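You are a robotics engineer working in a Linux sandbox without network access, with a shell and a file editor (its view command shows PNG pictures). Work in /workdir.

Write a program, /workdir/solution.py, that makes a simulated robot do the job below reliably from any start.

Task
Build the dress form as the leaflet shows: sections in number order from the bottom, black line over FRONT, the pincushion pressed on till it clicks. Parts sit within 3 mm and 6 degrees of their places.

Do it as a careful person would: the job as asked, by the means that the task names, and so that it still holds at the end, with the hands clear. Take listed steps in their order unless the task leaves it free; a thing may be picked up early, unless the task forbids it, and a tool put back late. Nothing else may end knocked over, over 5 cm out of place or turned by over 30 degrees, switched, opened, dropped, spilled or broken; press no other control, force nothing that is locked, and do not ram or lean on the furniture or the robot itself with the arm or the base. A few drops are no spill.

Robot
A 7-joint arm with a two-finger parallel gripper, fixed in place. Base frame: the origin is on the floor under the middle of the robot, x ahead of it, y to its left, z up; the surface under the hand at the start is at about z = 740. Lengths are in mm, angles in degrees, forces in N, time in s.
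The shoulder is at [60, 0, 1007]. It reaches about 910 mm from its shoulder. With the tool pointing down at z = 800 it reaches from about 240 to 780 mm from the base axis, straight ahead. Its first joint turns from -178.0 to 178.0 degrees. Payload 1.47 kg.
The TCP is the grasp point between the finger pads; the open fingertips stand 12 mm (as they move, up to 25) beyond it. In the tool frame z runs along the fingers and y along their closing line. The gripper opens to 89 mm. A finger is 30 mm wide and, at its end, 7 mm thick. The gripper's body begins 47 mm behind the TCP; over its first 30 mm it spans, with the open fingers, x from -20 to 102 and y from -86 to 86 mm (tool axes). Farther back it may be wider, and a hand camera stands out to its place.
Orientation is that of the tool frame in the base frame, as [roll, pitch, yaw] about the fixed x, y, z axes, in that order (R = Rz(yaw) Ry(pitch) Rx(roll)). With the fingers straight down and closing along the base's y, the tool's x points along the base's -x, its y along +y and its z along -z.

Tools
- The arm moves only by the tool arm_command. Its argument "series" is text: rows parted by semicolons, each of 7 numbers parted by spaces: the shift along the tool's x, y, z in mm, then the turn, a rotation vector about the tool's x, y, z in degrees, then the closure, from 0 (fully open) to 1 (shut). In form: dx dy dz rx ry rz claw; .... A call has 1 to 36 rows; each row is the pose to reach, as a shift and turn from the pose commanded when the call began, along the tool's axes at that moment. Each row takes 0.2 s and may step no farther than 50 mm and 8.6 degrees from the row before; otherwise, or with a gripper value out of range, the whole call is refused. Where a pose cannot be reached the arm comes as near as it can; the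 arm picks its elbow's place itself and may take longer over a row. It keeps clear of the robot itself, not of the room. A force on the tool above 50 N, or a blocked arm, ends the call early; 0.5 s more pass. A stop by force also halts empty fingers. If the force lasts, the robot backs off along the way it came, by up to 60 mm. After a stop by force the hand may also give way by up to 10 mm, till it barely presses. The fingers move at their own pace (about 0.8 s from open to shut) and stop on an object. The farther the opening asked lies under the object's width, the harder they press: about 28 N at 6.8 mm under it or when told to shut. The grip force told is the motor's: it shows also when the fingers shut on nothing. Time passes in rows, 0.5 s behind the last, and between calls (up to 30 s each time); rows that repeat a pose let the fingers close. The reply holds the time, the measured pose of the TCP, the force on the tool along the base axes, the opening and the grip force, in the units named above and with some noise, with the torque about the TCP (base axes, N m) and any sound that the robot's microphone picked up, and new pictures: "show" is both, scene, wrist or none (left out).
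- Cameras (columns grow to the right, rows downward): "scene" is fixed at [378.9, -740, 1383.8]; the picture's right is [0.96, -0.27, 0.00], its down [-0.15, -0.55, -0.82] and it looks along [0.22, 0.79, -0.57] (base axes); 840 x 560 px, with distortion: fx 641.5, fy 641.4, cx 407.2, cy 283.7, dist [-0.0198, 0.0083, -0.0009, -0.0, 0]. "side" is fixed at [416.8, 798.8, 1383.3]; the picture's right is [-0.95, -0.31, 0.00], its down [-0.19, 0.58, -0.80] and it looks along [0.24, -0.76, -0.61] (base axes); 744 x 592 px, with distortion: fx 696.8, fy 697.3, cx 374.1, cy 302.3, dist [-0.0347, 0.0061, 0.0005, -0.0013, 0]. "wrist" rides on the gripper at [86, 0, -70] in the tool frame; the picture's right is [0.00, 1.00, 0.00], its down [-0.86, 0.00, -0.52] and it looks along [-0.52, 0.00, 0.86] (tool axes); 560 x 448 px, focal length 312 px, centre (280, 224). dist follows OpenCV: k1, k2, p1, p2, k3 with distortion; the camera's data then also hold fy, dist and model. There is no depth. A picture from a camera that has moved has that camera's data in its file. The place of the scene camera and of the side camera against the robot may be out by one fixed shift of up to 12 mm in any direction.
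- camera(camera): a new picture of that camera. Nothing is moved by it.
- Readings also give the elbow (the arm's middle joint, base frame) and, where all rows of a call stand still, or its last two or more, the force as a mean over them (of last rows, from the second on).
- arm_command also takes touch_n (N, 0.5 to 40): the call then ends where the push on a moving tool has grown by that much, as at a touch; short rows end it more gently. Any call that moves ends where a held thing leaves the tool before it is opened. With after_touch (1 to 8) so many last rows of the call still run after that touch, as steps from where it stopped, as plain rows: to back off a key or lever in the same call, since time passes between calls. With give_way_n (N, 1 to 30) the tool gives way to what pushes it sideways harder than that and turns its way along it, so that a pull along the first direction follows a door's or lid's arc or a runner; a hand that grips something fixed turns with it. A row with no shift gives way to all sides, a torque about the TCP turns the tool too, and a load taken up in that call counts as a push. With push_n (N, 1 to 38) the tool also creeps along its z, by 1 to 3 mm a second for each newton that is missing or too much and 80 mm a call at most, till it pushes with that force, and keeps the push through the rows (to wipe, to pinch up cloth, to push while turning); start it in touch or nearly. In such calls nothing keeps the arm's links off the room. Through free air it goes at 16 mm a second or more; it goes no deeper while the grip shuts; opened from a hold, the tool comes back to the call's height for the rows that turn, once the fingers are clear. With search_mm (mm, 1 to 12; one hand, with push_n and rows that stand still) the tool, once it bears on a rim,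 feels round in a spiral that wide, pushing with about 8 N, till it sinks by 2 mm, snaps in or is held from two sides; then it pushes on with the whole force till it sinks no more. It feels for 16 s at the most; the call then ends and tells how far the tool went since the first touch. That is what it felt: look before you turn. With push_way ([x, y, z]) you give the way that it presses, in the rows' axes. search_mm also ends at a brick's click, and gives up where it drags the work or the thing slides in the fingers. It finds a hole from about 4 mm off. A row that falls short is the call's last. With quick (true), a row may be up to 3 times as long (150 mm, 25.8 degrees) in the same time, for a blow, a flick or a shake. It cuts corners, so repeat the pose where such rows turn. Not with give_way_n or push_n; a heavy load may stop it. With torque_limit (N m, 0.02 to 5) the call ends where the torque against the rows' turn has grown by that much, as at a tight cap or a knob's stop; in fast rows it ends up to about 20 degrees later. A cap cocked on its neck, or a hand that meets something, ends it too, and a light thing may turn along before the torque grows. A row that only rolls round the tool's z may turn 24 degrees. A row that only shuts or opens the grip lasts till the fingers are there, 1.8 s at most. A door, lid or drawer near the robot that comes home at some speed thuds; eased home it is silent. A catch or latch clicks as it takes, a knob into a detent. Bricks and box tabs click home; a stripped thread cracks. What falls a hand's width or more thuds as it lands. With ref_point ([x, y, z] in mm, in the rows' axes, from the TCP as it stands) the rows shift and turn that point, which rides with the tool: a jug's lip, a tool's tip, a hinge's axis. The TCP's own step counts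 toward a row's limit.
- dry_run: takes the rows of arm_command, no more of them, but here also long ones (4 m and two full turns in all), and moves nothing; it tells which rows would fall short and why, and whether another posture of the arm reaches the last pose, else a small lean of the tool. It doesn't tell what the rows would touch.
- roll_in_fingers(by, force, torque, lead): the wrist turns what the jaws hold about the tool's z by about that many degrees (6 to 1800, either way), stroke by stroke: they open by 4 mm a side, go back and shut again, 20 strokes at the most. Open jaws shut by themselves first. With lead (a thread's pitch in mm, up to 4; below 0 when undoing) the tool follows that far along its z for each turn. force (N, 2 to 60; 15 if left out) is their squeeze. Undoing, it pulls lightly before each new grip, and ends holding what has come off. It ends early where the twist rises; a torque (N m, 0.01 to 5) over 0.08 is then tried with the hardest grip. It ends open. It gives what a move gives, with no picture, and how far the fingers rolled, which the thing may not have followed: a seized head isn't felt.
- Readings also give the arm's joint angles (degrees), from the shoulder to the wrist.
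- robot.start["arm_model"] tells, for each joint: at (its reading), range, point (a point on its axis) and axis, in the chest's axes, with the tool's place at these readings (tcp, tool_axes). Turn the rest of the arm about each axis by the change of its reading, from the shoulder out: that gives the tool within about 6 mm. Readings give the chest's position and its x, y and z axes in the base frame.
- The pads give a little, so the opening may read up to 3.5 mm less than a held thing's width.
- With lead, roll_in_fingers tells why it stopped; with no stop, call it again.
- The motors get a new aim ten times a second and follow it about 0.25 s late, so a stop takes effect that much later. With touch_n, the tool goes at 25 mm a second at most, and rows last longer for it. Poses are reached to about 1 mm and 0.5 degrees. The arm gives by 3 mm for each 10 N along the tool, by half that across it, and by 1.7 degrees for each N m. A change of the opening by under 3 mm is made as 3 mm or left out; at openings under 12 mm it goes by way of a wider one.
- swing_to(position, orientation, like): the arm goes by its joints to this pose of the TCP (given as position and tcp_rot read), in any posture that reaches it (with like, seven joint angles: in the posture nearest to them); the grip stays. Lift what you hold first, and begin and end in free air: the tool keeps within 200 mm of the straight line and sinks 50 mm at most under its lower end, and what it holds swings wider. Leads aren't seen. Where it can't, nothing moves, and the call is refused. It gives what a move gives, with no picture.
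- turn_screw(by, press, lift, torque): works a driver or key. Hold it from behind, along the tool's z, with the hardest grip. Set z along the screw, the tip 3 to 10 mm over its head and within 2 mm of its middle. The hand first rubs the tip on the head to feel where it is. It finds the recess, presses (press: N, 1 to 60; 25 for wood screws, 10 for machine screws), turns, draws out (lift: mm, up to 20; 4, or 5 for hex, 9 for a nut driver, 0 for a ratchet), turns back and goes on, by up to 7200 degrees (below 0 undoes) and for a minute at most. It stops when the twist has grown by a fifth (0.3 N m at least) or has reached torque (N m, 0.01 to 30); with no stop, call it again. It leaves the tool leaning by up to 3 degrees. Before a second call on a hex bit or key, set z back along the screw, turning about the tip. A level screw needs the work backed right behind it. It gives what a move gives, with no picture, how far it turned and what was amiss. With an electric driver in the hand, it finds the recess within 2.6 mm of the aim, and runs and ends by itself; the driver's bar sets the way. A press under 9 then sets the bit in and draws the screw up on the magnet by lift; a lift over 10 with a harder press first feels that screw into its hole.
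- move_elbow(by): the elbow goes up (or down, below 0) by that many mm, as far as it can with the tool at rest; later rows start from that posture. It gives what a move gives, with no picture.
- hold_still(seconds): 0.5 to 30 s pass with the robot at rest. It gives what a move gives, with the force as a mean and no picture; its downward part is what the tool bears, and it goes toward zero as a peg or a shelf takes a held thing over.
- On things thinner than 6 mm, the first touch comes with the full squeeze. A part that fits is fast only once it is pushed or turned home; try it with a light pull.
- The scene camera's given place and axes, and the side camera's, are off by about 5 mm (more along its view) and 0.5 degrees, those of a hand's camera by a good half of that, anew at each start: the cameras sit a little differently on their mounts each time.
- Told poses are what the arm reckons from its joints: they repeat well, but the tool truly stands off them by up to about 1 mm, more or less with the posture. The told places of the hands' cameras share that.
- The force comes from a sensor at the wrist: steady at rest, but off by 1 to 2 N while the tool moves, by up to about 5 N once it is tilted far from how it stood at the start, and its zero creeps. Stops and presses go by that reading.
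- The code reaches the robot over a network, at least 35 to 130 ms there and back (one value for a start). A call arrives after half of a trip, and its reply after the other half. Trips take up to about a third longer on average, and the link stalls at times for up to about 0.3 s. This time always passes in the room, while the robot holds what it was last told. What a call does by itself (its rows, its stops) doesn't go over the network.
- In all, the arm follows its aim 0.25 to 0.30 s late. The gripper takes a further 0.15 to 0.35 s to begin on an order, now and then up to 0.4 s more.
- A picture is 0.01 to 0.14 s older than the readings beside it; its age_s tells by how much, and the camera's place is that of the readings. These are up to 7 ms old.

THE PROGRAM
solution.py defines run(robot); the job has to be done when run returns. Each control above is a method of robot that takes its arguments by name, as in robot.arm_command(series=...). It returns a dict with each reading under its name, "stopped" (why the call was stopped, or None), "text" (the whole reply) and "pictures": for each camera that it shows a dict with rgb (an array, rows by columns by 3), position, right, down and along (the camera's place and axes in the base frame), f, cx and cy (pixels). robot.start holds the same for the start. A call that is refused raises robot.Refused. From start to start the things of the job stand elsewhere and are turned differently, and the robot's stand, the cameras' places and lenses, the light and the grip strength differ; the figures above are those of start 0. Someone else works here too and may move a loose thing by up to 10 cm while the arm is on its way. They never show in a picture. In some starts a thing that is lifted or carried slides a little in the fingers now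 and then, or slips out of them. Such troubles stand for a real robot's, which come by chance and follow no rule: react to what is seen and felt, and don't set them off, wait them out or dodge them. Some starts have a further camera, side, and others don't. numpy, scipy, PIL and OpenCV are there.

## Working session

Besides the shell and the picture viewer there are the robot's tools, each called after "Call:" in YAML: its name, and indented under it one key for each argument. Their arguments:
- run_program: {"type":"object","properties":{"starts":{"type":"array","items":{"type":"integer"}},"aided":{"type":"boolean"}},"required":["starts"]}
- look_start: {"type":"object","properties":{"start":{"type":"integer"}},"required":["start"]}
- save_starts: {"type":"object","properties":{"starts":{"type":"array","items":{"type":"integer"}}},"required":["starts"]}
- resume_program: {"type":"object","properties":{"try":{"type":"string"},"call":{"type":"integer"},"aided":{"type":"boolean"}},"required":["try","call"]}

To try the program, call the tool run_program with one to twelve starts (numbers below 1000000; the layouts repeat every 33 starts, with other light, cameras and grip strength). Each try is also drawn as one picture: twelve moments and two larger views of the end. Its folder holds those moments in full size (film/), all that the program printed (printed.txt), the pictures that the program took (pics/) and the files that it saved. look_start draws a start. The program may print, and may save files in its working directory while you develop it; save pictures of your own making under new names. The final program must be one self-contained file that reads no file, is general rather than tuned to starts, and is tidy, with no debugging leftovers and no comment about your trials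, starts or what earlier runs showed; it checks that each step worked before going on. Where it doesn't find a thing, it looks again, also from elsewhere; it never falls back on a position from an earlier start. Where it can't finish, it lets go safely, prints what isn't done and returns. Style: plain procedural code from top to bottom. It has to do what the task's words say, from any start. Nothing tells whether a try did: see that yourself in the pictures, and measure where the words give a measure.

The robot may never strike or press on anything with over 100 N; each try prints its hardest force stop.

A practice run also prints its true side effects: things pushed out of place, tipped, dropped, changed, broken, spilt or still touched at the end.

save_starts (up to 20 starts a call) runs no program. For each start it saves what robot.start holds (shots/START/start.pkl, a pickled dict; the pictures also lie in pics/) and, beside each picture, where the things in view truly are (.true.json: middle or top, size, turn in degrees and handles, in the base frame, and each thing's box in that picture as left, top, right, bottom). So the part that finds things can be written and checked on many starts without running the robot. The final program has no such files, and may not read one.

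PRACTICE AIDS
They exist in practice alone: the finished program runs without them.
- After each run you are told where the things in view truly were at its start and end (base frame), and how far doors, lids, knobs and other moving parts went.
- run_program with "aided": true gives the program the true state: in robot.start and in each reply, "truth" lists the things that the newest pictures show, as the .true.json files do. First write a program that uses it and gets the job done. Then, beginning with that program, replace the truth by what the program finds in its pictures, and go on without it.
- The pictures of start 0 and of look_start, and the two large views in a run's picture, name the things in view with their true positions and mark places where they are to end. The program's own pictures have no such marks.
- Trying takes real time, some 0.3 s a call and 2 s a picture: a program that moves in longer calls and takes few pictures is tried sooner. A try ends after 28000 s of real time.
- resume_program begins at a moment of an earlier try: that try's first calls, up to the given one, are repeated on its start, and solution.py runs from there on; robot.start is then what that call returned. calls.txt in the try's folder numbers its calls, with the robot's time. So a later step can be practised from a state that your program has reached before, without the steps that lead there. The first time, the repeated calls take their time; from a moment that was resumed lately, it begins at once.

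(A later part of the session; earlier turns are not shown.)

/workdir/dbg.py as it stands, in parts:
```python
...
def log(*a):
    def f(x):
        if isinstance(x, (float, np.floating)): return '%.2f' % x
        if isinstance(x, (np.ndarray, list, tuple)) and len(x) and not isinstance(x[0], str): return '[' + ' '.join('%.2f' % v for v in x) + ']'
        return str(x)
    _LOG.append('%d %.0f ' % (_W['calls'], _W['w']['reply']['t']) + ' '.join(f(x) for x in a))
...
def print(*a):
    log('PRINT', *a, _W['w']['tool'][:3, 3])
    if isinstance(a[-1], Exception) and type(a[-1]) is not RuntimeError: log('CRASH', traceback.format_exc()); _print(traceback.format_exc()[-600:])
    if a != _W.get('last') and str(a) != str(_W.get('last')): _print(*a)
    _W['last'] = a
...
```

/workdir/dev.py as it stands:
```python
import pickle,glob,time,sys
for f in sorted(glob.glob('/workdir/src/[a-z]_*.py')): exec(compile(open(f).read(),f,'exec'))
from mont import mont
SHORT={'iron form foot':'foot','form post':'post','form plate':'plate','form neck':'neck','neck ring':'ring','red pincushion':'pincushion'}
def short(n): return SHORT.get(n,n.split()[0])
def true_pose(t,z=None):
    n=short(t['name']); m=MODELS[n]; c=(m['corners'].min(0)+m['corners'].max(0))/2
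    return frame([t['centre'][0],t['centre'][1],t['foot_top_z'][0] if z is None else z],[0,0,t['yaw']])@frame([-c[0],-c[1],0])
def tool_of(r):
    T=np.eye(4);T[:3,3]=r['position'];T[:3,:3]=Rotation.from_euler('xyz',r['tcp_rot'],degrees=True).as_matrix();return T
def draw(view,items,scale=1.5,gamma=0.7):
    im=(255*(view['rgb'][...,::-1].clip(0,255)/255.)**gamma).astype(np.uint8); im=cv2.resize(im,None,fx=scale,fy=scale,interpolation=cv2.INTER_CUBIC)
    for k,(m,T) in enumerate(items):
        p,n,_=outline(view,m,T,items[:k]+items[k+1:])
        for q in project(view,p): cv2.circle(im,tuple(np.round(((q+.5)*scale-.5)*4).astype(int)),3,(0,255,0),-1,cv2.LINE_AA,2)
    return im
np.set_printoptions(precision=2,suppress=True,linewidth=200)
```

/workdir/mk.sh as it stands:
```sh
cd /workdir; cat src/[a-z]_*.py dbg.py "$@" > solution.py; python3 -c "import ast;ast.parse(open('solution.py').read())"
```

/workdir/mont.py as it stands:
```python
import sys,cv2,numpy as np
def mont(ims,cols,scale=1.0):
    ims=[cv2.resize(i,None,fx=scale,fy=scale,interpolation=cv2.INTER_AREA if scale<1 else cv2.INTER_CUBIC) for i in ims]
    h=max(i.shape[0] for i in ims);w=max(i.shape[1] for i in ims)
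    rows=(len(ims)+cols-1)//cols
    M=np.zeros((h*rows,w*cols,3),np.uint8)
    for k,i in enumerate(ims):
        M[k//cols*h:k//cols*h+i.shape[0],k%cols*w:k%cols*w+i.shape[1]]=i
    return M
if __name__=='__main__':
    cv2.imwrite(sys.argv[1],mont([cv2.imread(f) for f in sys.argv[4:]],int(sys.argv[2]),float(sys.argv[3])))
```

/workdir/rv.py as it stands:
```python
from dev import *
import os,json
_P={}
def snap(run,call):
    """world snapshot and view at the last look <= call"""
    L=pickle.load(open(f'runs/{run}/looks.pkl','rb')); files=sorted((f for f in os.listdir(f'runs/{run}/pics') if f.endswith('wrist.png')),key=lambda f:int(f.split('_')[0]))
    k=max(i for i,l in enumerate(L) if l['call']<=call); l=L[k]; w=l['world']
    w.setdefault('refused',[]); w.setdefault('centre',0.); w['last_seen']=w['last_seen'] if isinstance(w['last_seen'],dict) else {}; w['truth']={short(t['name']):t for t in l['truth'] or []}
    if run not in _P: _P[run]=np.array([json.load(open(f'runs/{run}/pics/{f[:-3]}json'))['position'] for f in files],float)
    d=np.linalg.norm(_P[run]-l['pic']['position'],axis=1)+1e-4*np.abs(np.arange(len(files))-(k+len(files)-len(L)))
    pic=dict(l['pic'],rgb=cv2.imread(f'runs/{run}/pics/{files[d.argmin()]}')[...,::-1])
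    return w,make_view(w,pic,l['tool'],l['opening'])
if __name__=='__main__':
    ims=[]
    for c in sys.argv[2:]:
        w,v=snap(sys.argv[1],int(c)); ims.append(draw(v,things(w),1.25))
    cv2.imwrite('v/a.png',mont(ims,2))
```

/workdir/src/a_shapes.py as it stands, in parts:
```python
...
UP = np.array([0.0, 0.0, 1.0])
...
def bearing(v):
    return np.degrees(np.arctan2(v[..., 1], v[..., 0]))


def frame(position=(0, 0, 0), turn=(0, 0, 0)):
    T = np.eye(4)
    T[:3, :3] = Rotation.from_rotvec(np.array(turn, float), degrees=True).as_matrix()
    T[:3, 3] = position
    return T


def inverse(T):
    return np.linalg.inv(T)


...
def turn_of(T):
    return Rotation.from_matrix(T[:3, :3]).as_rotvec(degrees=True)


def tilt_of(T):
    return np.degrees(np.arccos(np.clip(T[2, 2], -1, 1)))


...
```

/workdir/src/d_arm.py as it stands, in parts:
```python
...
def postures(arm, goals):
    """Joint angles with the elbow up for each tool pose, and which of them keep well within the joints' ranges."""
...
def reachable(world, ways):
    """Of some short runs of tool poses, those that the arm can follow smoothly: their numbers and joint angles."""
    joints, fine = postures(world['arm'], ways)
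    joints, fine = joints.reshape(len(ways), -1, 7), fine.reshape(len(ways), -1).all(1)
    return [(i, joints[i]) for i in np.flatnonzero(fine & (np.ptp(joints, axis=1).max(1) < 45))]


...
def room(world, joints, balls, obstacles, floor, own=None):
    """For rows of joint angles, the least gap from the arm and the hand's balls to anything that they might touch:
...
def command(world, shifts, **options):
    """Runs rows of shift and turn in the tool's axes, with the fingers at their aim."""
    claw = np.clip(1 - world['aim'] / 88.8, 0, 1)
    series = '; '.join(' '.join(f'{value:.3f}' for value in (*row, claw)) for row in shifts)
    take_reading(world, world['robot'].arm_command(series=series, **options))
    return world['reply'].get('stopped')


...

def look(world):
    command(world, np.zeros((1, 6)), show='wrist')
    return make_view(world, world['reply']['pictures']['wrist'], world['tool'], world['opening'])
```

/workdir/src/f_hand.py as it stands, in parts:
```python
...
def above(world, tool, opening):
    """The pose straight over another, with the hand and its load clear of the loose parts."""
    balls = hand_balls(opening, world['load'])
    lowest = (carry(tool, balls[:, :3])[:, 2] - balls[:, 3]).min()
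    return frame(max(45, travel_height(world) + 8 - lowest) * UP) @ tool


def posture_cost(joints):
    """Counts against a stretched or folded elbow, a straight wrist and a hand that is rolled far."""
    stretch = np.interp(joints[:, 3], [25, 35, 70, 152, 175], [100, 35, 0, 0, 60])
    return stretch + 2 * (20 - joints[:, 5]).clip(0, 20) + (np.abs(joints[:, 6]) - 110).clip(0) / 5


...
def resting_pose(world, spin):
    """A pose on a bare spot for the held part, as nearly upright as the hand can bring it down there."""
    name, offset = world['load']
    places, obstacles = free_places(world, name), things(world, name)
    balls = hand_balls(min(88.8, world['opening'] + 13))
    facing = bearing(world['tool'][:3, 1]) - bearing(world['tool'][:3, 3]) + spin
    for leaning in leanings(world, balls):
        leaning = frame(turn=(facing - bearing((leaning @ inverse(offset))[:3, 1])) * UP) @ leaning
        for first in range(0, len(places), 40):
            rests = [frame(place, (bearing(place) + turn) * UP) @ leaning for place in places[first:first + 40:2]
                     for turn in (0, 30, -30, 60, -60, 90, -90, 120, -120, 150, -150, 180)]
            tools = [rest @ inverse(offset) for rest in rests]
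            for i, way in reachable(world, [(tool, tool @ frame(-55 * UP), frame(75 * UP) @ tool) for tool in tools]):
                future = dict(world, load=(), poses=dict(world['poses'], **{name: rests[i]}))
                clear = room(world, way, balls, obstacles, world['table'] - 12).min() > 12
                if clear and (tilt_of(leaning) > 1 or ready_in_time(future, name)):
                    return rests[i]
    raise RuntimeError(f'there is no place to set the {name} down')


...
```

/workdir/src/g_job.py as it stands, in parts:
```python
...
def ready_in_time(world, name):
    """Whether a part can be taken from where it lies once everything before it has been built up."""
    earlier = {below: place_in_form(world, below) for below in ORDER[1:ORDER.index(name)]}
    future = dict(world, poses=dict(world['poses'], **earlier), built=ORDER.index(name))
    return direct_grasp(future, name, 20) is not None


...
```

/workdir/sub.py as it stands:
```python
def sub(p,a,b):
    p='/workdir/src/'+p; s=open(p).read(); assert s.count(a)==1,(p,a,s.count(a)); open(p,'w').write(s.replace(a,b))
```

Call:
run_program:
  starts: [21,54,87,56,101]
  aided: true

```text
start 21: the program ran to its end; ended at 1092 s after 802 calls; force stops 0; side effects: none; picture: runs/034_start21/film.png
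truly, at the start (base frame, mm): iron form foot middle [480.0, -129.0, 755.0], turned 174.0 degrees; form post middle [367.0, -466.0, 774.0], turned 56.0 degrees; form plate middle [512.0, 157.0, 753.0], turned -5.0 degrees; seat section middle [601.0, -376.0, 751.0], turned 178.0 degrees; hip section middle [627.0, 55.0, 751.0], turned -102.0 degrees; haunch section middle [527.0, -498.0, 751.0], turned -73.0 degrees; belly section middle [615.0, -144.0, 751.0], turned 5.0 degrees; waist section middle [714.0, -369.0, 751.0], turned -69.0 degrees; midriff section middle [390.0, -321.0, 751.0], turned 74.0 degrees; rib section middle [775.0, 53.0, 751.0], turned -61.0 degrees; bust section middle [730.0, -481.0, 751.0], turned -71.0 degrees; chest section middle [391.0, 49.0, 751.0], turned -81.0 degrees; shoulder section middle [707.0, -107.0, 751.0], turned -89.0 degrees; form neck middle [598.0, -610.0, 759.0], turned 129.0 degrees; neck ring middle [521.0, -254.0, 744.0], turned -169.0 degrees; red pincushion middle [653.0, -288.0, 754.0], turned -75.0 degrees
truly, at the end (base frame, mm): iron form foot middle [480.0, -129.0, 755.0], turned 174.0 degrees; form post middle [480.0, -129.0, 786.0], turned 174.0 degrees; form plate middle [480.0, -129.0, 819.0], turned -7.0 degrees; seat section middle [480.0, -131.0, 837.0], turned 174.0 degrees; hip section middle [480.0, -131.0, 854.0], turned 174.0 degrees; haunch section middle [480.0, -131.0, 871.0], turned 174.0 degrees; belly section middle [480.0, -130.0, 888.0], turned 174.0 degrees; waist section middle [480.0, -128.0, 905.0], turned 174.0 degrees; midriff section middle [480.0, -127.0, 922.0], turned 174.0 degrees; rib section middle [481.0, -124.0, 939.0], turned 174.0 degrees; bust section middle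 [481.0, -125.0, 956.0], turned 175.0 degrees; chest section middle [481.0, -126.0, 973.0], turned 174.0 degrees; shoulder section middle [480.0, -128.0, 990.0], turned 174.0 degrees; form neck middle [481.0, -129.0, 1014.0], turned 174.0 degrees; neck ring middle [480.0, -128.0, 1020.0], turned 58.0 degrees; red pincushion middle [481.0, -128.0, 1038.0], turned -113.0 degrees
Trouble: a pose is out of reach
The dress form is built, and the pincushion has clicked home.
built 16 cpu 39

start 54: the program ran to its end; ended at 1135 s after 819 calls; force stops 0; side effects: none; picture: runs/034_start54/film.png
truly, at the start (base frame, mm): iron form foot middle [480.0, -129.0, 755.0], turned 174.0 degrees; form post middle [367.0, -466.0, 774.0], turned 56.0 degrees; form plate middle [512.0, 157.0, 753.0], turned -5.0 degrees; seat section middle [600.0, -376.0, 751.0], turned 178.0 degrees; hip section middle [627.0, 54.0, 751.0], turned -102.0 degrees; haunch section middle [527.0, -499.0, 751.0], turned -73.0 degrees; belly section middle [615.0, -144.0, 751.0], turned 5.0 degrees; waist section middle [714.0, -370.0, 751.0], turned -69.0 degrees; midriff section middle [389.0, -321.0, 751.0], turned 74.0 degrees; rib section middle [775.0, 53.0, 751.0], turned -61.0 degrees; bust section middle [730.0, -481.0, 751.0], turned -71.0 degrees; chest section middle [391.0, 49.0, 751.0], turned -81.0 degrees; shoulder section middle [707.0, -107.0, 751.0], turned -89.0 degrees; form neck middle [598.0, -610.0, 759.0], turned 129.0 degrees; neck ring middle [521.0, -254.0, 744.0], turned -169.0 degrees; red pincushion middle [653.0, -289.0, 754.0], turned -75.0 degrees
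truly, at the end (base frame, mm): iron form foot middle [480.0, -129.0, 755.0], turned 174.0 degrees; form post middle [480.0, -129.0, 786.0], turned 174.0 degrees; form plate middle [481.0, -129.0, 819.0], turned -6.0 degrees; seat section middle [480.0, -131.0, 837.0], turned 175.0 degrees; hip section middle [480.0, -131.0, 854.0], turned 175.0 degrees; haunch section middle [480.0, -131.0, 871.0], turned 175.0 degrees; belly section middle [480.0, -129.0, 888.0], turned 175.0 degrees; waist section middle [480.0, -128.0, 905.0], turned 175.0 degrees; midriff section middle [481.0, -127.0, 922.0], turned 174.0 degrees; rib section middle [481.0, -124.0, 939.0], turned 174.0 degrees; bust section middle [481.0, -125.0, 956.0], turned 174.0 degrees; chest section middle [481.0, -126.0, 973.0], turned 174.0 degrees; shoulder section middle [481.0, -128.0, 990.0], turned 174.0 degrees; form neck middle [481.0, -129.0, 1014.0], turned 174.0 degrees; neck ring middle [481.0, -129.0, 1020.0], turned 5.0 degrees; red pincushion middle [481.0, -129.0, 1038.0], turned 145.0 degrees
The post is not where it was.
The belly is not where it was.
The midriff is not where it was.
Trouble: something is in the way under the neck
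The post is not where it was.
The belly is not where it was.
The midriff is not where it was.
Trouble: the spot for the ring is no longer free
The dress form is built, and the pincushion has clicked home.
built 16 cpu 44

start 87: the program ran to its end; ended at 1308 s after 892 calls; force stops 0; side effects: none; picture: runs/034_start87/film.png
truly, at the start (base frame, mm): iron form foot middle [480.0, -129.0, 755.0], turned 174.0 degrees; form post middle [367.0, -466.0, 774.0], turned 56.0 degrees; form plate middle [512.0, 157.0, 753.0], turned -5.0 degrees; seat section middle [601.0, -376.0, 751.0], turned 178.0 degrees; hip section middle [627.0, 55.0, 751.0], turned -102.0 degrees; haunch section middle [527.0, -498.0, 751.0], turned -73.0 degrees; belly section middle [615.0, -144.0, 751.0], turned 5.0 degrees; waist section middle [714.0, -369.0, 751.0], turned -69.0 degrees; midriff section middle [390.0, -321.0, 751.0], turned 74.0 degrees; rib section middle [775.0, 53.0, 751.0], turned -61.0 degrees; bust section middle [730.0, -481.0, 751.0], turned -71.0 degrees; chest section middle [391.0, 49.0, 751.0], turned -81.0 degrees; shoulder section middle [707.0, -107.0, 751.0], turned -89.0 degrees; form neck middle [598.0, -610.0, 759.0], turned 129.0 degrees; neck ring middle [521.0, -254.0, 744.0], turned -169.0 degrees; red pincushion middle [653.0, -288.0, 754.0], turned -75.0 degrees
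truly, at the end (base frame, mm): iron form foot middle [480.0, -129.0, 755.0], turned 174.0 degrees; form post middle [480.0, -129.0, 786.0], turned 175.0 degrees; form plate middle [480.0, -129.0, 819.0], turned -5.0 degrees; seat section middle [480.0, -131.0, 837.0], turned 174.0 degrees; hip section middle [480.0, -131.0, 854.0], turned 175.0 degrees; haunch section middle [480.0, -131.0, 871.0], turned 175.0 degrees; belly section middle [480.0, -130.0, 888.0], turned 175.0 degrees; waist section middle [480.0, -129.0, 905.0], turned 175.0 degrees; midriff section middle [480.0, -127.0, 922.0], turned 175.0 degrees; rib section middle [481.0, -124.0, 939.0], turned 175.0 degrees; bust section middle [481.0, -125.0, 956.0], turned 174.0 degrees; chest section middle [481.0, -126.0, 973.0], turned 174.0 degrees; shoulder section middle [481.0, -129.0, 990.0], turned 174.0 degrees; form neck middle [481.0, -130.0, 1014.0], turned 174.0 degrees; neck ring middle [481.0, -129.0, 1020.0], turned 90.0 degrees; red pincushion middle [481.0, -129.0, 1038.0], turned 116.0 degrees
Trouble: the waist slipped out of the fingers
The ring is not where it was.
Trouble: the belly slipped out of the fingers
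The chest is not where it was.
Trouble: the chest lies otherwise than planned for
Trouble: the shoulder slipped out of the fingers
The dress form is built, and the pincushion has clicked home.
built 16 cpu 53

start 56: the program ran to its end; ended at 1045 s after 761 calls; force stops 0; side effects: none; picture: runs/034_start56/film.png
truly, at the start (base frame, mm): iron form foot middle [450.0, -181.0, 755.0], turned 2.0 degrees; form post middle [622.0, -115.0, 774.0], turned -171.0 degrees; form plate middle [502.0, -18.0, 753.0], turned -103.0 degrees; seat section middle [628.0, -191.0, 751.0], turned -106.0 degrees; hip section middle [703.0, 180.0, 751.0], turned -93.0 degrees; haunch section middle [474.0, -381.0, 751.0], turned -71.0 degrees; belly section middle [602.0, 82.0, 751.0], turned -90.0 degrees; waist section middle [737.0, -271.0, 751.0], turned -72.0 degrees; midriff section middle [545.0, -289.0, 751.0], turned -6.0 degrees; rib section middle [814.0, 167.0, 751.0], turned -91.0 degrees; bust section middle [741.0, -397.0, 751.0], turned -92.0 degrees; chest section middle [481.0, 185.0, 751.0], turned -101.0 degrees; shoulder section middle [754.0, 7.0, 751.0], turned -131.0 degrees; form neck middle [531.0, -484.0, 759.0], turned -127.0 degrees; neck ring middle [644.0, -28.0, 744.0], turned 129.0 degrees; red pincushion middle [746.0, -121.0, 754.0], turned 68.0 degrees
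truly, at the end (base frame, mm): iron form foot middle [450.0, -181.0, 755.0], turned 2.0 degrees; form post middle [450.0, -181.0, 786.0], turned -178.0 degrees; form plate middle [450.0, -181.0, 819.0], turned 2.0 degrees; seat section middle [450.0, -179.0, 837.0], turned 2.0 degrees; hip section middle [450.0, -179.0, 854.0], turned 2.0 degrees; haunch section middle [449.0, -179.0, 871.0], turned 2.0 degrees; belly section middle [449.0, -180.0, 888.0], turned 2.0 degrees; waist section middle [449.0, -182.0, 905.0], turned 2.0 degrees; midriff section middle [450.0, -183.0, 922.0], turned 2.0 degrees; rib section middle [450.0, -186.0, 939.0], turned 2.0 degrees; bust section middle [450.0, -185.0, 956.0], turned 2.0 degrees; chest section middle [450.0, -184.0, 973.0], turned 2.0 degrees; shoulder section middle [450.0, -182.0, 990.0], turned 2.0 degrees; form neck middle [450.0, -182.0, 1014.0], turned 2.0 degrees; neck ring middle [450.0, -182.0, 1020.0], turned 118.0 degrees; red pincushion middle [450.0, -182.0, 1038.0], turned 77.0 degrees
Trouble: the fingers did not close on the waist as they should
The waist is not where it was.
The dress form is built, and the pincushion has clicked home.
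built 16 cpu 33

start 101: the program ran to its end; ended at 953 s after 695 calls; force stops 0; side effects: none; picture: runs/034_start101/film.png
truly, at the start (base frame, mm): iron form foot middle [422.0, 58.0, 755.0], turned -2.0 degrees; form post middle [713.0, -265.0, 774.0], turned -168.0 degrees; form plate middle [358.0, 274.0, 753.0], turned 152.0 degrees; seat section middle [612.0, -80.0, 751.0], turned -93.0 degrees; hip section middle [629.0, 350.0, 751.0], turned -81.0 degrees; haunch section middle [457.0, -157.0, 751.0], turned -96.0 degrees; belly section middle [614.0, 102.0, 751.0], turned 104.0 degrees; waist section middle [722.0, -99.0, 751.0], turned -70.0 degrees; midriff section middle [590.0, 14.0, 751.0], turned -8.0 degrees; rib section middle [713.0, 366.0, 751.0], turned -98.0 degrees; bust section middle [608.0, -192.0, 751.0], turned -119.0 degrees; chest section middle [491.0, 294.0, 751.0], turned -60.0 degrees; shoulder section middle [727.0, 147.0, 751.0], turned 114.0 degrees; form neck middle [612.0, -312.0, 759.0], turned -79.0 degrees; neck ring middle [523.0, 164.0, 744.0], turned -115.0 degrees; red pincushion middle [694.0, 28.0, 754.0], turned -109.0 degrees
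truly, at the end (base frame, mm): iron form foot middle [422.0, 58.0, 755.0], turned -2.0 degrees; form post middle [422.0, 59.0, 786.0], turned -92.0 degrees; form plate middle [422.0, 58.0, 819.0], turned 178.0 degrees; seat section middle [422.0, 60.0, 837.0], turned -2.0 degrees; hip section middle [422.0, 61.0, 854.0], turned -2.0 degrees; haunch section middle [422.0, 61.0, 871.0], turned -2.0 degrees; belly section middle [422.0, 60.0, 888.0], turned -2.0 degrees; waist section middle [422.0, 58.0, 905.0], turned -2.0 degrees; midriff section middle [422.0, 56.0, 922.0], turned -3.0 degrees; rib section middle [421.0, 53.0, 939.0], turned -3.0 degrees; bust section middle [422.0, 55.0, 956.0], turned -3.0 degrees; chest section middle [422.0, 56.0, 973.0], turned -3.0 degrees; shoulder section middle [422.0, 59.0, 990.0], turned -3.0 degrees; form neck middle [422.0, 60.0, 1014.0], turned -4.0 degrees; neck ring middle [422.0, 59.0, 1020.0], turned -124.0 degrees; red pincushion middle [422.0, 59.0, 1038.0], turned -110.0 degrees
The dress form is built, and the pincushion has clicked home.
built 16 cpu 31
```

```bash
cd /workdir; grep -h "centre" runs/034*/log.txt | cut -c1-80; awk '$1<=260' runs/034_start54/log.txt | grep -v "feel\|mate\|lined\|TEXT" | cut -c1-170 | head -70; grep -B6 -A3 "pose is out" runs/034_start21/log.txt | cut -c1-170
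```

```text
33 59 PRINT centre 75.22 971.43 740.83 
37 56 PRINT centre -211.46 964.19 740.42 
38 65 PRINT centre -214.92 966.00 740.05 
37 58 PRINT centre -91.33 1009.63 740.02 
41 68 PRINT centre -212.13 962.72 740.07 
38 65 PRINT centre -214.92 966.00 740.05 
38 65 aside belly
41 74 grasp belly 0.01 [614.40 -145.65 740.06] [0.00 0.00 -1.00] 0.00 51.98 -15.99
55 94 load belly 0.81 [0.10 -0.64 -0.63] [0.09 -0.26 0.61]
55 94 rest belly [479.66 -380.94 740.05] 0.00 0.37
57 96 load belly 0.78 [-0.11 0.22 0.51] [-0.17 0.26 -0.17]
63 107 aside waist
66 112 grasp waist 0.01 [713.72 -369.71 740.06] [0.15 -0.38 -0.91] 0.41 44.98 20.08
83 134 load waist 0.71 [0.48 0.04 -0.22] [0.39 0.21 -1.41]
83 134 rest waist [660.23 160.45 740.05] 0.00 23.89
86 140 load waist 0.75 [-0.31 -0.25 0.10] [-0.21 0.04 0.54]
92 152 aside bust
95 157 grasp bust 0.01 [733.53 -480.02 740.07] [0.23 -0.66 -0.72] 0.69 57.97 59.18
113 181 load bust 0.92 [0.21 -0.31 0.35] [-0.05 0.75 0.30]
113 181 rest bust [397.21 162.86 740.05] 0.00 43.35
120 191 load bust 0.89 [-0.21 0.14 -0.53] [0.05 -0.38 0.52]
126 203 aside neck
130 212 grasp neck 0.00 [597.77 -609.68 740.05] [0.34 -0.40 -0.85] 0.53 28.99 32.98
143 232 load neck 0.69 [-0.87 0.26 1.02] [-0.22 0.02 -0.22]
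143 232 rest neck [320.41 -379.71 740.05] 0.00 31.88
147 237 PRINT The post is not where it was. [308.80 -381.80 850.60]
147 237 PRINT The belly is not where it was. [308.80 -381.80 850.60]
147 237 PRINT The midriff is not where it was. [308.80 -381.80 850.60]
147 237 load neck 0.69 [0.12 -0.03 -0.30] [0.28 -0.32 0.04]
148 244 PRINT Trouble: something is in the way under the neck [328.80 -371.80 783.00]
150 247 load neck 0.70 [0.14 -0.10 0.23] [0.07 -0.03 -0.11]
150 247 rest neck [420.45 -520.22 740.05] 0.00 32.23
155 254 PRINT The post is not where it was. [422.60 -516.70 853.20]
155 254 load neck 0.78 [0.44 0.04 -0.22] [-0.21 0.89 0.29]
161 265 aside ring
165 271 grasp ring 0.00 [520.55 -254.85 740.05] [0.00 0.00 -1.00] 0.00 32.40 -8.84
178 289 load ring 0.62 [-0.55 0.20 0.28] [-0.16 -0.47 -0.01]
178 289 rest ring [500.00 -320.00 740.05] 0.00 0.58
180 291 PRINT The belly is not where it was. [499.80 -320.40 848.20]
180 291 PRINT The midriff is not where it was. [499.80 -320.40 848.20]
180 291 PRINT Trouble: the spot for the ring is no longer free [499.80 -320.40 848.20]
181 295 load ring 0.65 [-0.10 -0.23 0.57] [-0.14 0.38 -0.02]
181 295 rest ring [320.00 -380.00 740.05] 0.00 0.18
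183 298 load ring 0.69 [0.54 0.24 -0.38] [0.47 0.22 -0.08]
189 310 aside pincushion
192 316 grasp pincushion 0.00 [652.68 -288.93 740.05] [0.00 0.00 -1.00] 0.00 33.80 -13.58
205 333 load pincushion 0.82 [-0.22 0.19 0.57] [0.52 0.26 -0.10]
205 333 rest pincushion [520.00 60.00 740.05] 0.00 0.55
208 338 load pincushion 0.79 [-0.23 0.19 -0.46] [-0.38 -0.41 -0.15]
238 377 load post 0.57 [-0.70 0.13 0.49] [-0.17 0.24 -0.25]
240 380 load post 0.58 [-0.22 -0.23 0.18] [-0.10 -0.09 -0.47]
240 380 form foot 0.80 [0.10 0.13] -0.04 [0.10 0.13] -0.04
242 383 load post 0.55 [1.01 -0.11 -0.52] [0.08 0.24 0.50]
253 398 seated post 0.62 [-0.72 0.08 2.43] [0.59 0.27 -0.65]
114 173 rest bust [397.22 162.88 740.42] 0.00 43.55
122 184 load bust 0.95 [-0.32 0.29 0.04] [-0.00 -0.14 0.13]
128 196 aside neck
132 205 grasp neck 0.00 [598.33 -609.11 740.42] [0.33 -0.41 -0.85] 0.53 28.99 33.05
147 227 load neck 0.80 [-0.11 0.15 0.34] [0.30 0.17 -0.37]
147 227 rest neck [320.42 -379.72 740.42] 0.00 32.13
147 227 PRINT Trouble: a pose is out of reach [596.00 -605.80 852.60]
148 228 load neck 0.80 [-0.01 0.01 -0.01] [0.19 -0.01 -0.28]
148 228 rest neck [320.41 -379.72 740.42] 0.00 32.14
148 228 PRINT Trouble: a pose is out of reach [596.00 -605.80 852.50]
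149 229 load neck 0.80 [-0.04 -0.00 0.04] [0.11 0.01 -0.13]
149 229 rest neck [320.41 -379.72 740.42] 0.00 32.14
149 229 PRINT Trouble: a pose is out of reach [596.00 -605.80 852.50]
157 246 aside ring
160 251 grasp ring 0.00 [520.92 -254.73 740.42] [0.00 0.00 -1.00] 0.00 32.40 -8.84
170 268 load ring 0.83 [0.26 -0.04 -0.43] [0.06 -0.08 -0.14]
```

```bash
cd /workdir; awk '$1>=144 && $1<=149' runs/034_start54/log.txt | grep "TEXT\|STOP\|SWING" | cut -c1-300; python3 rv.py 034_start54 147 155 180 183
```

```text
(no output)
```

View /workdir/v/a.png

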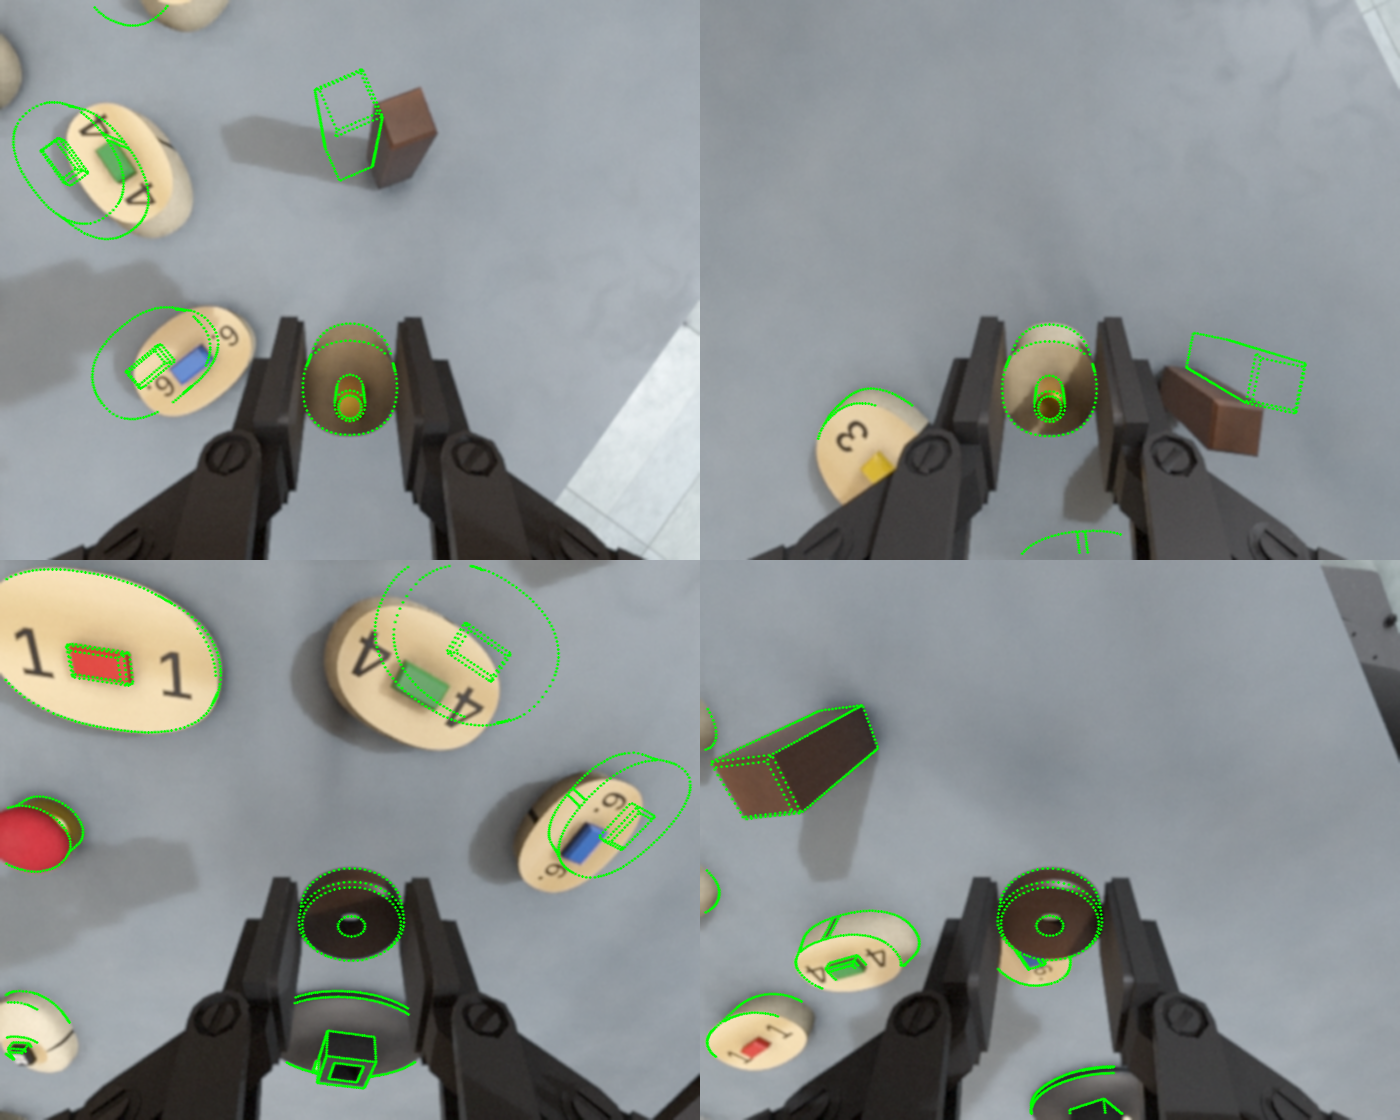

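```bash
cd /workdir; cat > t26.py <<'EOF'
from dev import *
L=pickle.load(open('runs/034_start54/looks.pkl','rb'))
for l in L:
    if 140<=l['call']<=156: print(l['call'],l['world']['joints'],l['tool'][:3,3],l['tool'][:3,2],l['pic']['age_s'],posture_cost(l['world']['joints'][None]), postures(l['world']['arm'],l['tool'])[0][0])
import re
for d in sorted(glob.glob('runs/0[23]*_start*')):
    try: L=pickle.load(open(d+'/looks.pkl','rb')); T=open(d+'/log.txt').read().split('\n')
    except: continue
    rests=[int(t.split()[0]) for t in T if ' rest ' in t]
    for r in rests:
        nx=[l for l in L if l['call']>r][:1]
        if nx and nx[0]['world']['load']:
            j=nx[0]['world']['joints']; c=posture_cost(j[None])[0]
            tr=[t.split('PRINT')[1][:50] for t in T if 'PRINT' in t and r<=int(t.split()[0])<=nx[0]['call']+3]
            if c>25 or j[3]>150 or abs(j[5])<15: print(d[5:],r,j.round(),round(c),tr[:1])
EOF
python3 t26.py | head -60; sed -n 144,149p runs/034_start54/calls.txt
```

```text
143 [-46.9  58.   -2.4  60.7   0.   29.4   3.2] [ 594.8 -606.8  851.8] [ 0.33 -0.41 -0.85] 0.124 [9.3] [-48.37  58.06   0.    60.55  -3.3   29.55   4.86]
147 [-55.1  -0.7  -0.2 156.1   6.4  -7.   -5.5] [ 308.8 -381.8  850.6] [ 0.29 -0.44 -0.85] 0.105 [50.7] [-56.7   -0.64   0.   156.08   0.78  -6.95  -1.03]
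150 [-50.3  -0.4  -1.  155.9  12.5  -8.  -10.1] [ 327.7 -371.7  852.6] [ 0.31 -0.44 -0.84] 0.107 [50.17] [-52.34  -0.43   0.   156.05   7.86  -8.09  -6.46]
155 [-45.2  32.   -2.2  97.9 -41.9  46.4  98. ] [ 422.6 -516.7  853.2] [-0.24 -0.48 -0.85] 0.098 [0.] [-46.9   32.04   0.    97.62 -43.11  47.09  98.72]
023_start16 77 [ 38.  14.  -1. 131. -78.   7.  88.] 26 [' Trouble: something is in the way under the plate ']
024_start38 43 [  -8.   11.   -2.  157.   89.   73. -155.] 23 []
028_start47 53 [ 36.  26.  -0. 113. -62.  14.  78.] 13 []
028_start47 806 [   0.    6.   -0.  165.  118.   71. -152.] 42 []
028_start51 63 [ 27.  20.  -1. 123.  -9.  14.  13.] 12 []
028_start51 230 [-31.  28.   1. 128. -11. -14.   6.] 40 []
029_start66 106 [ -24.   -6.   -5.  152. -104.   16.  122.] 11 []
029_start66 262 [ 26.  -4.   6. 156.   4.  14. -64.] 20 []
030_start69 169 [ -12.   -6.    3.  151.  110.    3. -114.] 35 []
030_start70 58 [ 38.  24.   2. 118. -11.  12.  15.] 17 []
031_start74 139 [ 30.  19.  -0. 126. -27.   5.  32.] 30 []
031_start80 53 [ 36.  26.  -1. 113. -62.  13.  78.] 14 []
031_start83 80 [-42.  -3.  -8. 150.   7.  13. -11.] 14 []
034_start21 114 [  24.  -16.    3.  161.  122.   15. -135.] 39 []
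034_start54 113 [  24.  -16.    3.  161.  120.   14. -133.] 39 []
034_start54 143 [-55.  -1.  -0. 156.   6.  -7.  -6.] 51 [' The post is not where it was. [308.80 -381.80 850']
034_start56 100 [ 18.  -6.  -3. 151. -56.  25.  97.] 0 []
034_start87 144 [  24.  -15.    3.  161.  121.   15. -134.] 38 []
144 233.6 s swing_to
145 235.1 s swing_to
146 236.6 s swing_to
147 237.4 s arm_command
148 244.3 s arm_command
149 246.2 s arm_command
```

```bash
cd /workdir; python3 - <<'EOF'
from sub import sub
sub('f_hand.py','''        for first in range(0, len(places), 40):
            rests = [frame(place, (bearing(place) + turn) * UP) @ leaning for place in places[first:first + 40:2]
                     for turn in (0, 30, -30, 60, -60, 90, -90, 120, -120, 150, -150, 180)]
            tools = [rest @ inverse(offset) for rest in rests]
            for i, way in reachable(world, [(tool, tool @ frame(-55 * UP), frame(75 * UP) @ tool) for tool in tools]):
                future = dict(world, load=(), poses=dict(world['poses'], **{name: rests[i]}))
                clear = room(world, way, balls, obstacles, world['table'] - 12).min() > 12
                if clear and (tilt_of(leaning) > 1 or ready_in_time(future, name)):
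                    return rests[i]
''','''        best, least = None, np.inf
        for first in range(0, len(places), 40):
            rests = [frame(place, (bearing(place) + turn) * UP) @ leaning for place in places[first:first + 40:2]
                     for turn in (0, 30, -30, 60, -60, 90, -90, 120, -120, 150, -150, 180)]
            tools = [rest @ inverse(offset) for rest in rests]
            lift = above(world, tools[0], world['opening']) @ inverse(tools[0])
            for i, way in reachable(world, [(tool, tool @ frame(-55 * UP), lift @ tool) for tool in tools]):
                cost = posture_cost(way).max()
                if cost > least - 5 or room(world, way, balls, obstacles, world['table'] - 12).min() < 12:
                    continue
                future = dict(world, load=(), poses=dict(world['poses'], **{name: rests[i]}))
                if tilt_of(leaning) > 1 or ready_in_time(future, name):
                    best, least = rests[i], cost
                if least < 18:
                    return best
        if best is not None:
            return best
''')
sub('f_hand.py','''"""A pose on a bare spot for the held part, as nearly upright as the hand can bring it down there."""''','''"""A pose on a bare spot for the held part, as nearly upright as can be, and in an easy posture of the arm."""''')
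sub('d_arm.py','''def look(world):
    command(world, np.zeros((1, 6)), show='wrist')
''','''def look(world):
    """A picture from the hand camera, taken again if the hand was not yet at rest."""
    for _ in range(3):
        before = world['tool']
        command(world, np.zeros((1, 6)), show='wrist')
        drift = inverse(before) @ world['tool']
        log('drift', drift[:3, 3], turn_of(drift)) if np.linalg.norm(drift[:3, 3]) > 1 or np.linalg.norm(turn_of(drift)) > 0.5 else None
        if np.linalg.norm(drift[:3, 3]) < 2 and np.linalg.norm(turn_of(drift)) < 1:
            break
''')
EOF
cat > t27.py <<'EOF'
from rv import *
import dev
dev.log=lambda *a:None
for run,c in [('034_start54',143),('034_start54',113),('034_start21',147),('023_start16',77),('028_start47',806),('028_start51',230),('030_start69',169),('031_start74',139)]:
    w,v=snap(run,c); t=time.time(); r=resting_pose(w,0); tool=r@inverse(w['load'][1]); j,f=postures(w['arm'],[tool,above(w,tool,w['opening'])])
    print(run,w['load'][0],r[:3,3],round(tilt_of(r)),j[1].round(),f,posture_cost(j),round(time.time()-t,1))
EOF
python3 t27.py
```

```text
034_start54 neck [ 320.21 -379.55  740.05] 0 [-55.  -1.   0. 146.  68.  16. -93.] [ True  True] [13.15  7.16] 0.2
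034_start54 bust [396.13 159.   740.05] 0 [   3.    2.    0.  142.   52.   60. -138.] [ True  True] [8.06 5.67] 0.1
034_start21 neck [ 320.23 -379.55  740.42] 0 [-55.  -1.   0. 146.  69.  16. -93.] [ True  True] [13.19  7.87] 0.1
023_start16 plate [454.01 361.19 749.08] 28 [ 47.  15.   0. 126. -56.  30. 100.] [ True  True] [1.29 0.  ] 0.1
028_start47 chest [418.8  188.58 775.69] 74 [  -6.   21.    0.  141.   80.   77. -141.] [ True  True] [7.41 6.12] 0.1
028_start51 plate [ 599.91 -278.35  744.14] 7 [ -29.   27.    0.  115.   78.   21. -105.] [ True  True] [1.32 0.  ] 0.1
030_start69 neck [ 459.97 -120.5   739.82] 0 [ -24.   -7.    0.  152.   71.   28. -113.] [ True  True] [5.6  0.51] 0.2
031_start74 ring [560.   320.   740.43] 0 [ 35.  21.   0. 116. -43.  27.  77.] [ True  True] [0. 0.] 0.3
```

```bash
cd /workdir; sh mk.sh x_drop2.py
```

```text
(no output)
```

Call:
run_program:
  starts: [57,120,58]
  aided: true

```text
start 57: the program ran to its end; ended at 3017 s after 1934 calls; force stops 0; side effects: form collar on the floor; picture: runs/035_start57/film.png
truly, at the start (base frame, mm): iron form foot middle [545.0, -27.0, 755.0], turned 147.0 degrees; form post middle [706.0, 40.0, 774.0], turned -146.0 degrees; form plate middle [369.0, 118.0, 753.0], turned 54.0 degrees; seat section middle [676.0, -67.0, 751.0], turned -100.0 degrees; hip section middle [681.0, 283.0, 751.0], turned -97.0 degrees; haunch section middle [530.0, -297.0, 751.0], turned -66.0 degrees; belly section middle [674.0, 113.0, 751.0], turned -90.0 degrees; waist section middle [662.0, -168.0, 751.0], turned -95.0 degrees; midriff section middle [470.0, -152.0, 751.0], turned -85.0 degrees; rib section middle [764.0, 270.0, 751.0], turned -84.0 degrees; bust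 section middle [679.0, -325.0, 751.0], turned 99.0 degrees; chest section middle [591.0, 203.0, 751.0], turned -110.0 degrees; shoulder section middle [769.0, 56.0, 751.0], turned -78.0 degrees; form neck middle [872.0, -261.0, 759.0], turned -117.0 degrees; neck ring middle [484.0, 101.0, 744.0], turned 53.0 degrees; red pincushion middle [726.0, -150.0, 754.0], turned -162.0 degrees
truly, at the end (base frame, mm): iron form foot middle [545.0, -27.0, 755.0], turned 147.0 degrees; form post middle [545.0, -27.0, 786.0], turned -32.0 degrees; form plate middle [545.0, -27.0, 819.0], turned 148.0 degrees; seat section middle [544.0, -28.0, 837.0], turned 148.0 degrees; hip section middle [543.0, -29.0, 854.0], turned 148.0 degrees; haunch section middle [543.0, -29.0, 871.0], turned 148.0 degrees; belly section middle [544.0, -27.0, 888.0], turned 148.0 degrees; waist section middle [545.0, -26.0, 905.0], turned 148.0 degrees; midriff section middle [546.0, -25.0, 922.0], turned 148.0 degrees; rib section middle [547.0, -22.0, 939.0], turned 148.0 degrees; bust section middle [547.0, -23.0, 956.0], turned 147.0 degrees; chest section middle [546.0, -24.0, 973.0], turned 147.0 degrees; shoulder section middle [545.0, -27.0, 990.0], turned 147.0 degrees; form neck middle [544.0, -27.0, 1014.0], turned 147.0 degrees; neck ring middle [-708.0, -2536.0, 17.0], turned -167.0 degrees; red pincushion middle [620.0, -241.0, 754.0], turned -171.0 degrees
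Trouble: the plate slipped out of the fingers
Trouble: the seat slipped out of the fingers
Trouble: the haunch slipped out of the fingers
Trouble: the waist slipped out of the fingers
Trouble: the shoulder slipped out of the fingers
Trouble: the neck slipped out of the fingers
Trouble: the ring slipped out of the fingers
Trouble: the ring is not to be found
Not done: ring, pincushion
built 14 cpu 266

start 120: the program ran to its end; ended at 1867 s after 1167 calls; force stops 0; side effects: none; picture: runs/035_start120/film.png
truly, at the start (base frame, mm): iron form foot middle [480.0, -129.0, 755.0], turned 174.0 degrees; form post middle [367.0, -466.0, 774.0], turned 56.0 degrees; form plate middle [512.0, 157.0, 753.0], turned -5.0 degrees; seat section middle [601.0, -376.0, 751.0], turned 178.0 degrees; hip section middle [627.0, 55.0, 751.0], turned -102.0 degrees; haunch section middle [527.0, -498.0, 751.0], turned -73.0 degrees; belly section middle [615.0, -144.0, 751.0], turned 5.0 degrees; waist section middle [714.0, -369.0, 751.0], turned -69.0 degrees; midriff section middle [390.0, -321.0, 751.0], turned 74.0 degrees; rib section middle [775.0, 53.0, 751.0], turned -61.0 degrees; bust section middle [730.0, -481.0, 751.0], turned -71.0 degrees; chest section middle [391.0, 49.0, 751.0], turned -81.0 degrees; shoulder section middle [707.0, -107.0, 751.0], turned -89.0 degrees; form neck middle [598.0, -610.0, 759.0], turned 129.0 degrees; neck ring middle [521.0, -254.0, 744.0], turned -169.0 degrees; red pincushion middle [653.0, -288.0, 754.0], turned -75.0 degrees
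truly, at the end (base frame, mm): iron form foot middle [480.0, -129.0, 755.0], turned 174.0 degrees; form post middle [379.0, -480.0, 774.0], turned -61.0 degrees; form plate middle [512.0, 157.0, 753.0], turned -5.0 degrees; seat section middle [601.0, -376.0, 751.0], turned 178.0 degrees; hip section middle [627.0, 55.0, 751.0], turned -102.0 degrees; haunch section middle [527.0, -498.0, 751.0], turned -73.0 degrees; belly section middle [660.0, 180.0, 751.0], turned 34.0 degrees; waist section middle [479.0, -380.0, 751.0], turned -80.0 degrees; midriff section middle [390.0, -321.0, 751.0], turned 74.0 degrees; rib section middle [775.0, 53.0, 751.0], turned -61.0 degrees; bust section middle [381.0, 180.0, 751.0], turned 108.0 degrees; chest section middle [391.0, 49.0, 751.0], turned -81.0 degrees; shoulder section middle [707.0, -107.0, 751.0], turned -89.0 degrees; form neck middle [592.0, -708.0, 759.0], turned 124.0 degrees; neck ring middle [521.0, -254.0, 744.0], turned -169.0 degrees; red pincushion middle [653.0, -288.0, 754.0], turned -75.0 degrees
Trouble: the fingers did not close on the neck as they should
Trouble: the post slipped out of the fingers
Not done: post, plate, seat, hip, haunch, belly, waist, midriff, rib, bust, chest, shoulder, neck, ring, pincushion
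built 1 cpu 176

start 58: the program ran to its end; ended at 1514 s after 1071 calls; force stops 0; side effects: none; picture: runs/035_start58/film.png
truly, at the start (base frame, mm): iron form foot middle [535.0, -24.0, 755.0], turned -89.0 degrees; form post middle [456.0, -130.0, 774.0], turned -46.0 degrees; form plate middle [470.0, 128.0, 753.0], turned -101.0 degrees; seat section middle [622.0, -178.0, 751.0], turned -96.0 degrees; hip section middle [608.0, 260.0, 751.0], turned -89.0 degrees; haunch section middle [477.0, -332.0, 751.0], turned -78.0 degrees; belly section middle [582.0, 163.0, 751.0], turned 14.0 degrees; waist section middle [731.0, -113.0, 751.0], turned -77.0 degrees; midriff section middle [528.0, -156.0, 751.0], turned 138.0 degrees; rib section middle [789.0, 237.0, 751.0], turned -28.0 degrees; bust section middle [696.0, -321.0, 751.0], turned -102.0 degrees; chest section middle [459.0, 289.0, 751.0], turned -43.0 degrees; shoulder section middle [701.0, 80.0, 751.0], turned -117.0 degrees; form neck middle [326.0, -95.0, 759.0], turned -125.0 degrees; neck ring middle [662.0, -22.0, 744.0], turned 164.0 degrees; red pincushion middle [721.0, -27.0, 754.0], turned -29.0 degrees
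truly, at the end (base frame, mm): iron form foot middle [535.0, -24.0, 755.0], turned -89.0 degrees; form post middle [534.0, -24.0, 786.0], turned -89.0 degrees; form plate middle [534.0, -24.0, 819.0], turned 91.0 degrees; seat section middle [536.0, -23.0, 837.0], turned -89.0 degrees; hip section middle [537.0, -23.0, 854.0], turned -89.0 degrees; haunch section middle [537.0, -23.0, 871.0], turned -89.0 degrees; belly section middle [536.0, -23.0, 888.0], turned -89.0 degrees; waist section middle [534.0, -23.0, 905.0], turned -89.0 degrees; midriff section middle [533.0, -24.0, 922.0], turned -89.0 degrees; rib section middle [530.0, -23.0, 939.0], turned -89.0 degrees; bust section middle [531.0, -23.0, 956.0], turned -89.0 degrees; chest section middle [532.0, -23.0, 973.0], turned -89.0 degrees; shoulder section middle [535.0, -23.0, 990.0], turned -89.0 degrees; form neck middle [535.0, -23.0, 1014.0], turned -88.0 degrees; neck ring middle [535.0, -23.0, 1020.0], turned 70.0 degrees; red pincushion middle [535.0, -23.0, 1038.0], turned -97.0 degrees
Trouble: the post slipped out of the fingers
Trouble: the plate slipped out of the fingers
Trouble: the seat slipped out of the fingers
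Trouble: the hip slipped out of the fingers
Trouble: the belly slipped out of the fingers
Trouble: the waist slipped out of the fingers
Trouble: the midriff slipped out of the fingers
Trouble: the bust slipped out of the fingers
Trouble: the shoulder slipped out of the fingers
Trouble: the neck slipped out of the fingers
The dress form is built, and the pincushion has clicked home.
built 16 cpu 86
```

```bash
cd /workdir; awk '$1>=125' runs/035_start120/log.txt | grep -v "feel\|mate\|lined\|TEXT\| load " | cut -c1-130 | head -48; grep -c drift runs/035*/log.txt
```

```text
130 208 rest bust [376.19 178.79 740.32] 0.00 43.65
141 230 aside neck
146 240 grasp neck 0.00 [599.69 -609.68 740.32] [0.34 -0.41 -0.85] 0.53 28.99 33.77
158 259 PRINT Trouble: the fingers did not close on the neck as they should [596.50 -606.80 771.70]
161 263 TRUEMOVE form neck [598.00 -610.00 759.00] [592.00 -708.00 759.00] [34.00 29.00 38.00]
161 263 aside neck
167 278 grasp post 0.00 [368.21 -466.40 740.32] [0.00 0.00 -1.00] 0.00 19.60 -16.00
182 297 rest post [380.00 -480.00 740.32] 0.00 0.38
189 310 aside neck
195 323 grasp post 0.00 [379.90 -479.89 740.32] [0.00 0.00 -1.00] 0.00 19.60 -16.00
214 346 rest post [380.00 -480.00 740.32] 0.00 0.30
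221 358 aside neck
227 372 grasp post 0.00 [379.87 -479.61 740.32] [0.00 0.00 -1.00] 0.00 19.60 -16.00
238 387 rest post [380.00 -480.00 740.32] 0.00 0.43
245 400 aside neck
251 413 grasp post 0.00 [380.67 -480.80 740.32] [0.00 0.00 -1.00] 0.00 19.60 -16.00
267 433 rest post [380.00 -480.00 740.32] 0.00 0.58
274 446 aside neck
280 459 grasp post 0.00 [380.45 -480.49 740.32] [0.00 0.00 -1.00] 0.00 19.60 -16.00
294 478 rest post [380.00 -480.00 740.32] 0.00 0.40
301 490 aside neck
307 504 grasp post 0.00 [380.28 -480.09 740.32] [0.00 0.00 -1.00] 0.00 19.60 -16.00
318 519 rest post [380.00 -480.00 740.32] 0.00 0.63
325 532 aside neck
331 545 grasp post 0.00 [379.88 -480.31 740.32] [0.00 0.00 -1.00] 0.00 19.60 -16.00
350 568 rest post [380.00 -480.00 740.32] 0.00 0.68
357 580 aside neck
363 593 grasp post 0.00 [380.78 -480.15 740.32] [0.00 0.00 -1.00] 0.00 19.60 -16.00
380 614 rest post [380.00 -480.00 740.32] 0.00 0.36
387 626 aside neck
393 640 grasp post 0.00 [380.68 -480.21 740.32] [0.00 0.00 -1.00] 0.00 19.60 -16.00
408 659 rest post [380.00 -480.00 740.32] 0.00 0.33
415 671 aside neck
421 684 grasp post 0.00 [379.57 -480.18 740.32] [0.00 0.00 -1.00] 0.00 19.60 -16.00
436 703 rest post [380.00 -480.00 740.32] 0.00 0.13
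443 716 aside neck
449 729 grasp post 0.00 [380.55 -480.43 740.32] [0.00 0.00 -1.00] 0.00 19.60 -16.00
465 749 rest post [380.00 -480.00 740.32] 0.00 0.38
472 762 aside neck
478 775 grasp post 0.00 [380.24 -480.81 740.32] [0.00 0.00 -1.00] 0.00 19.60 -16.00
493 794 rest post [380.00 -480.00 740.32] 0.00 0.23
500 807 aside neck
506 820 grasp post 0.00 [379.71 -479.89 740.32] [0.00 0.00 -1.00] 0.00 19.60 -16.00
523 841 rest post [380.00 -480.00 740.32] 0.00 0.35
530 853 aside neck
536 867 grasp post 0.00 [380.79 -480.15 740.32] [0.00 0.00 -1.00] 0.00 19.60 -16.00
552 887 rest post [380.00 -480.00 740.32] 0.00 0.36
559 899 aside neck
runs/035_start120/log.txt:14
runs/035_start57/log.txt:95
runs/035_start58/log.txt:18
```

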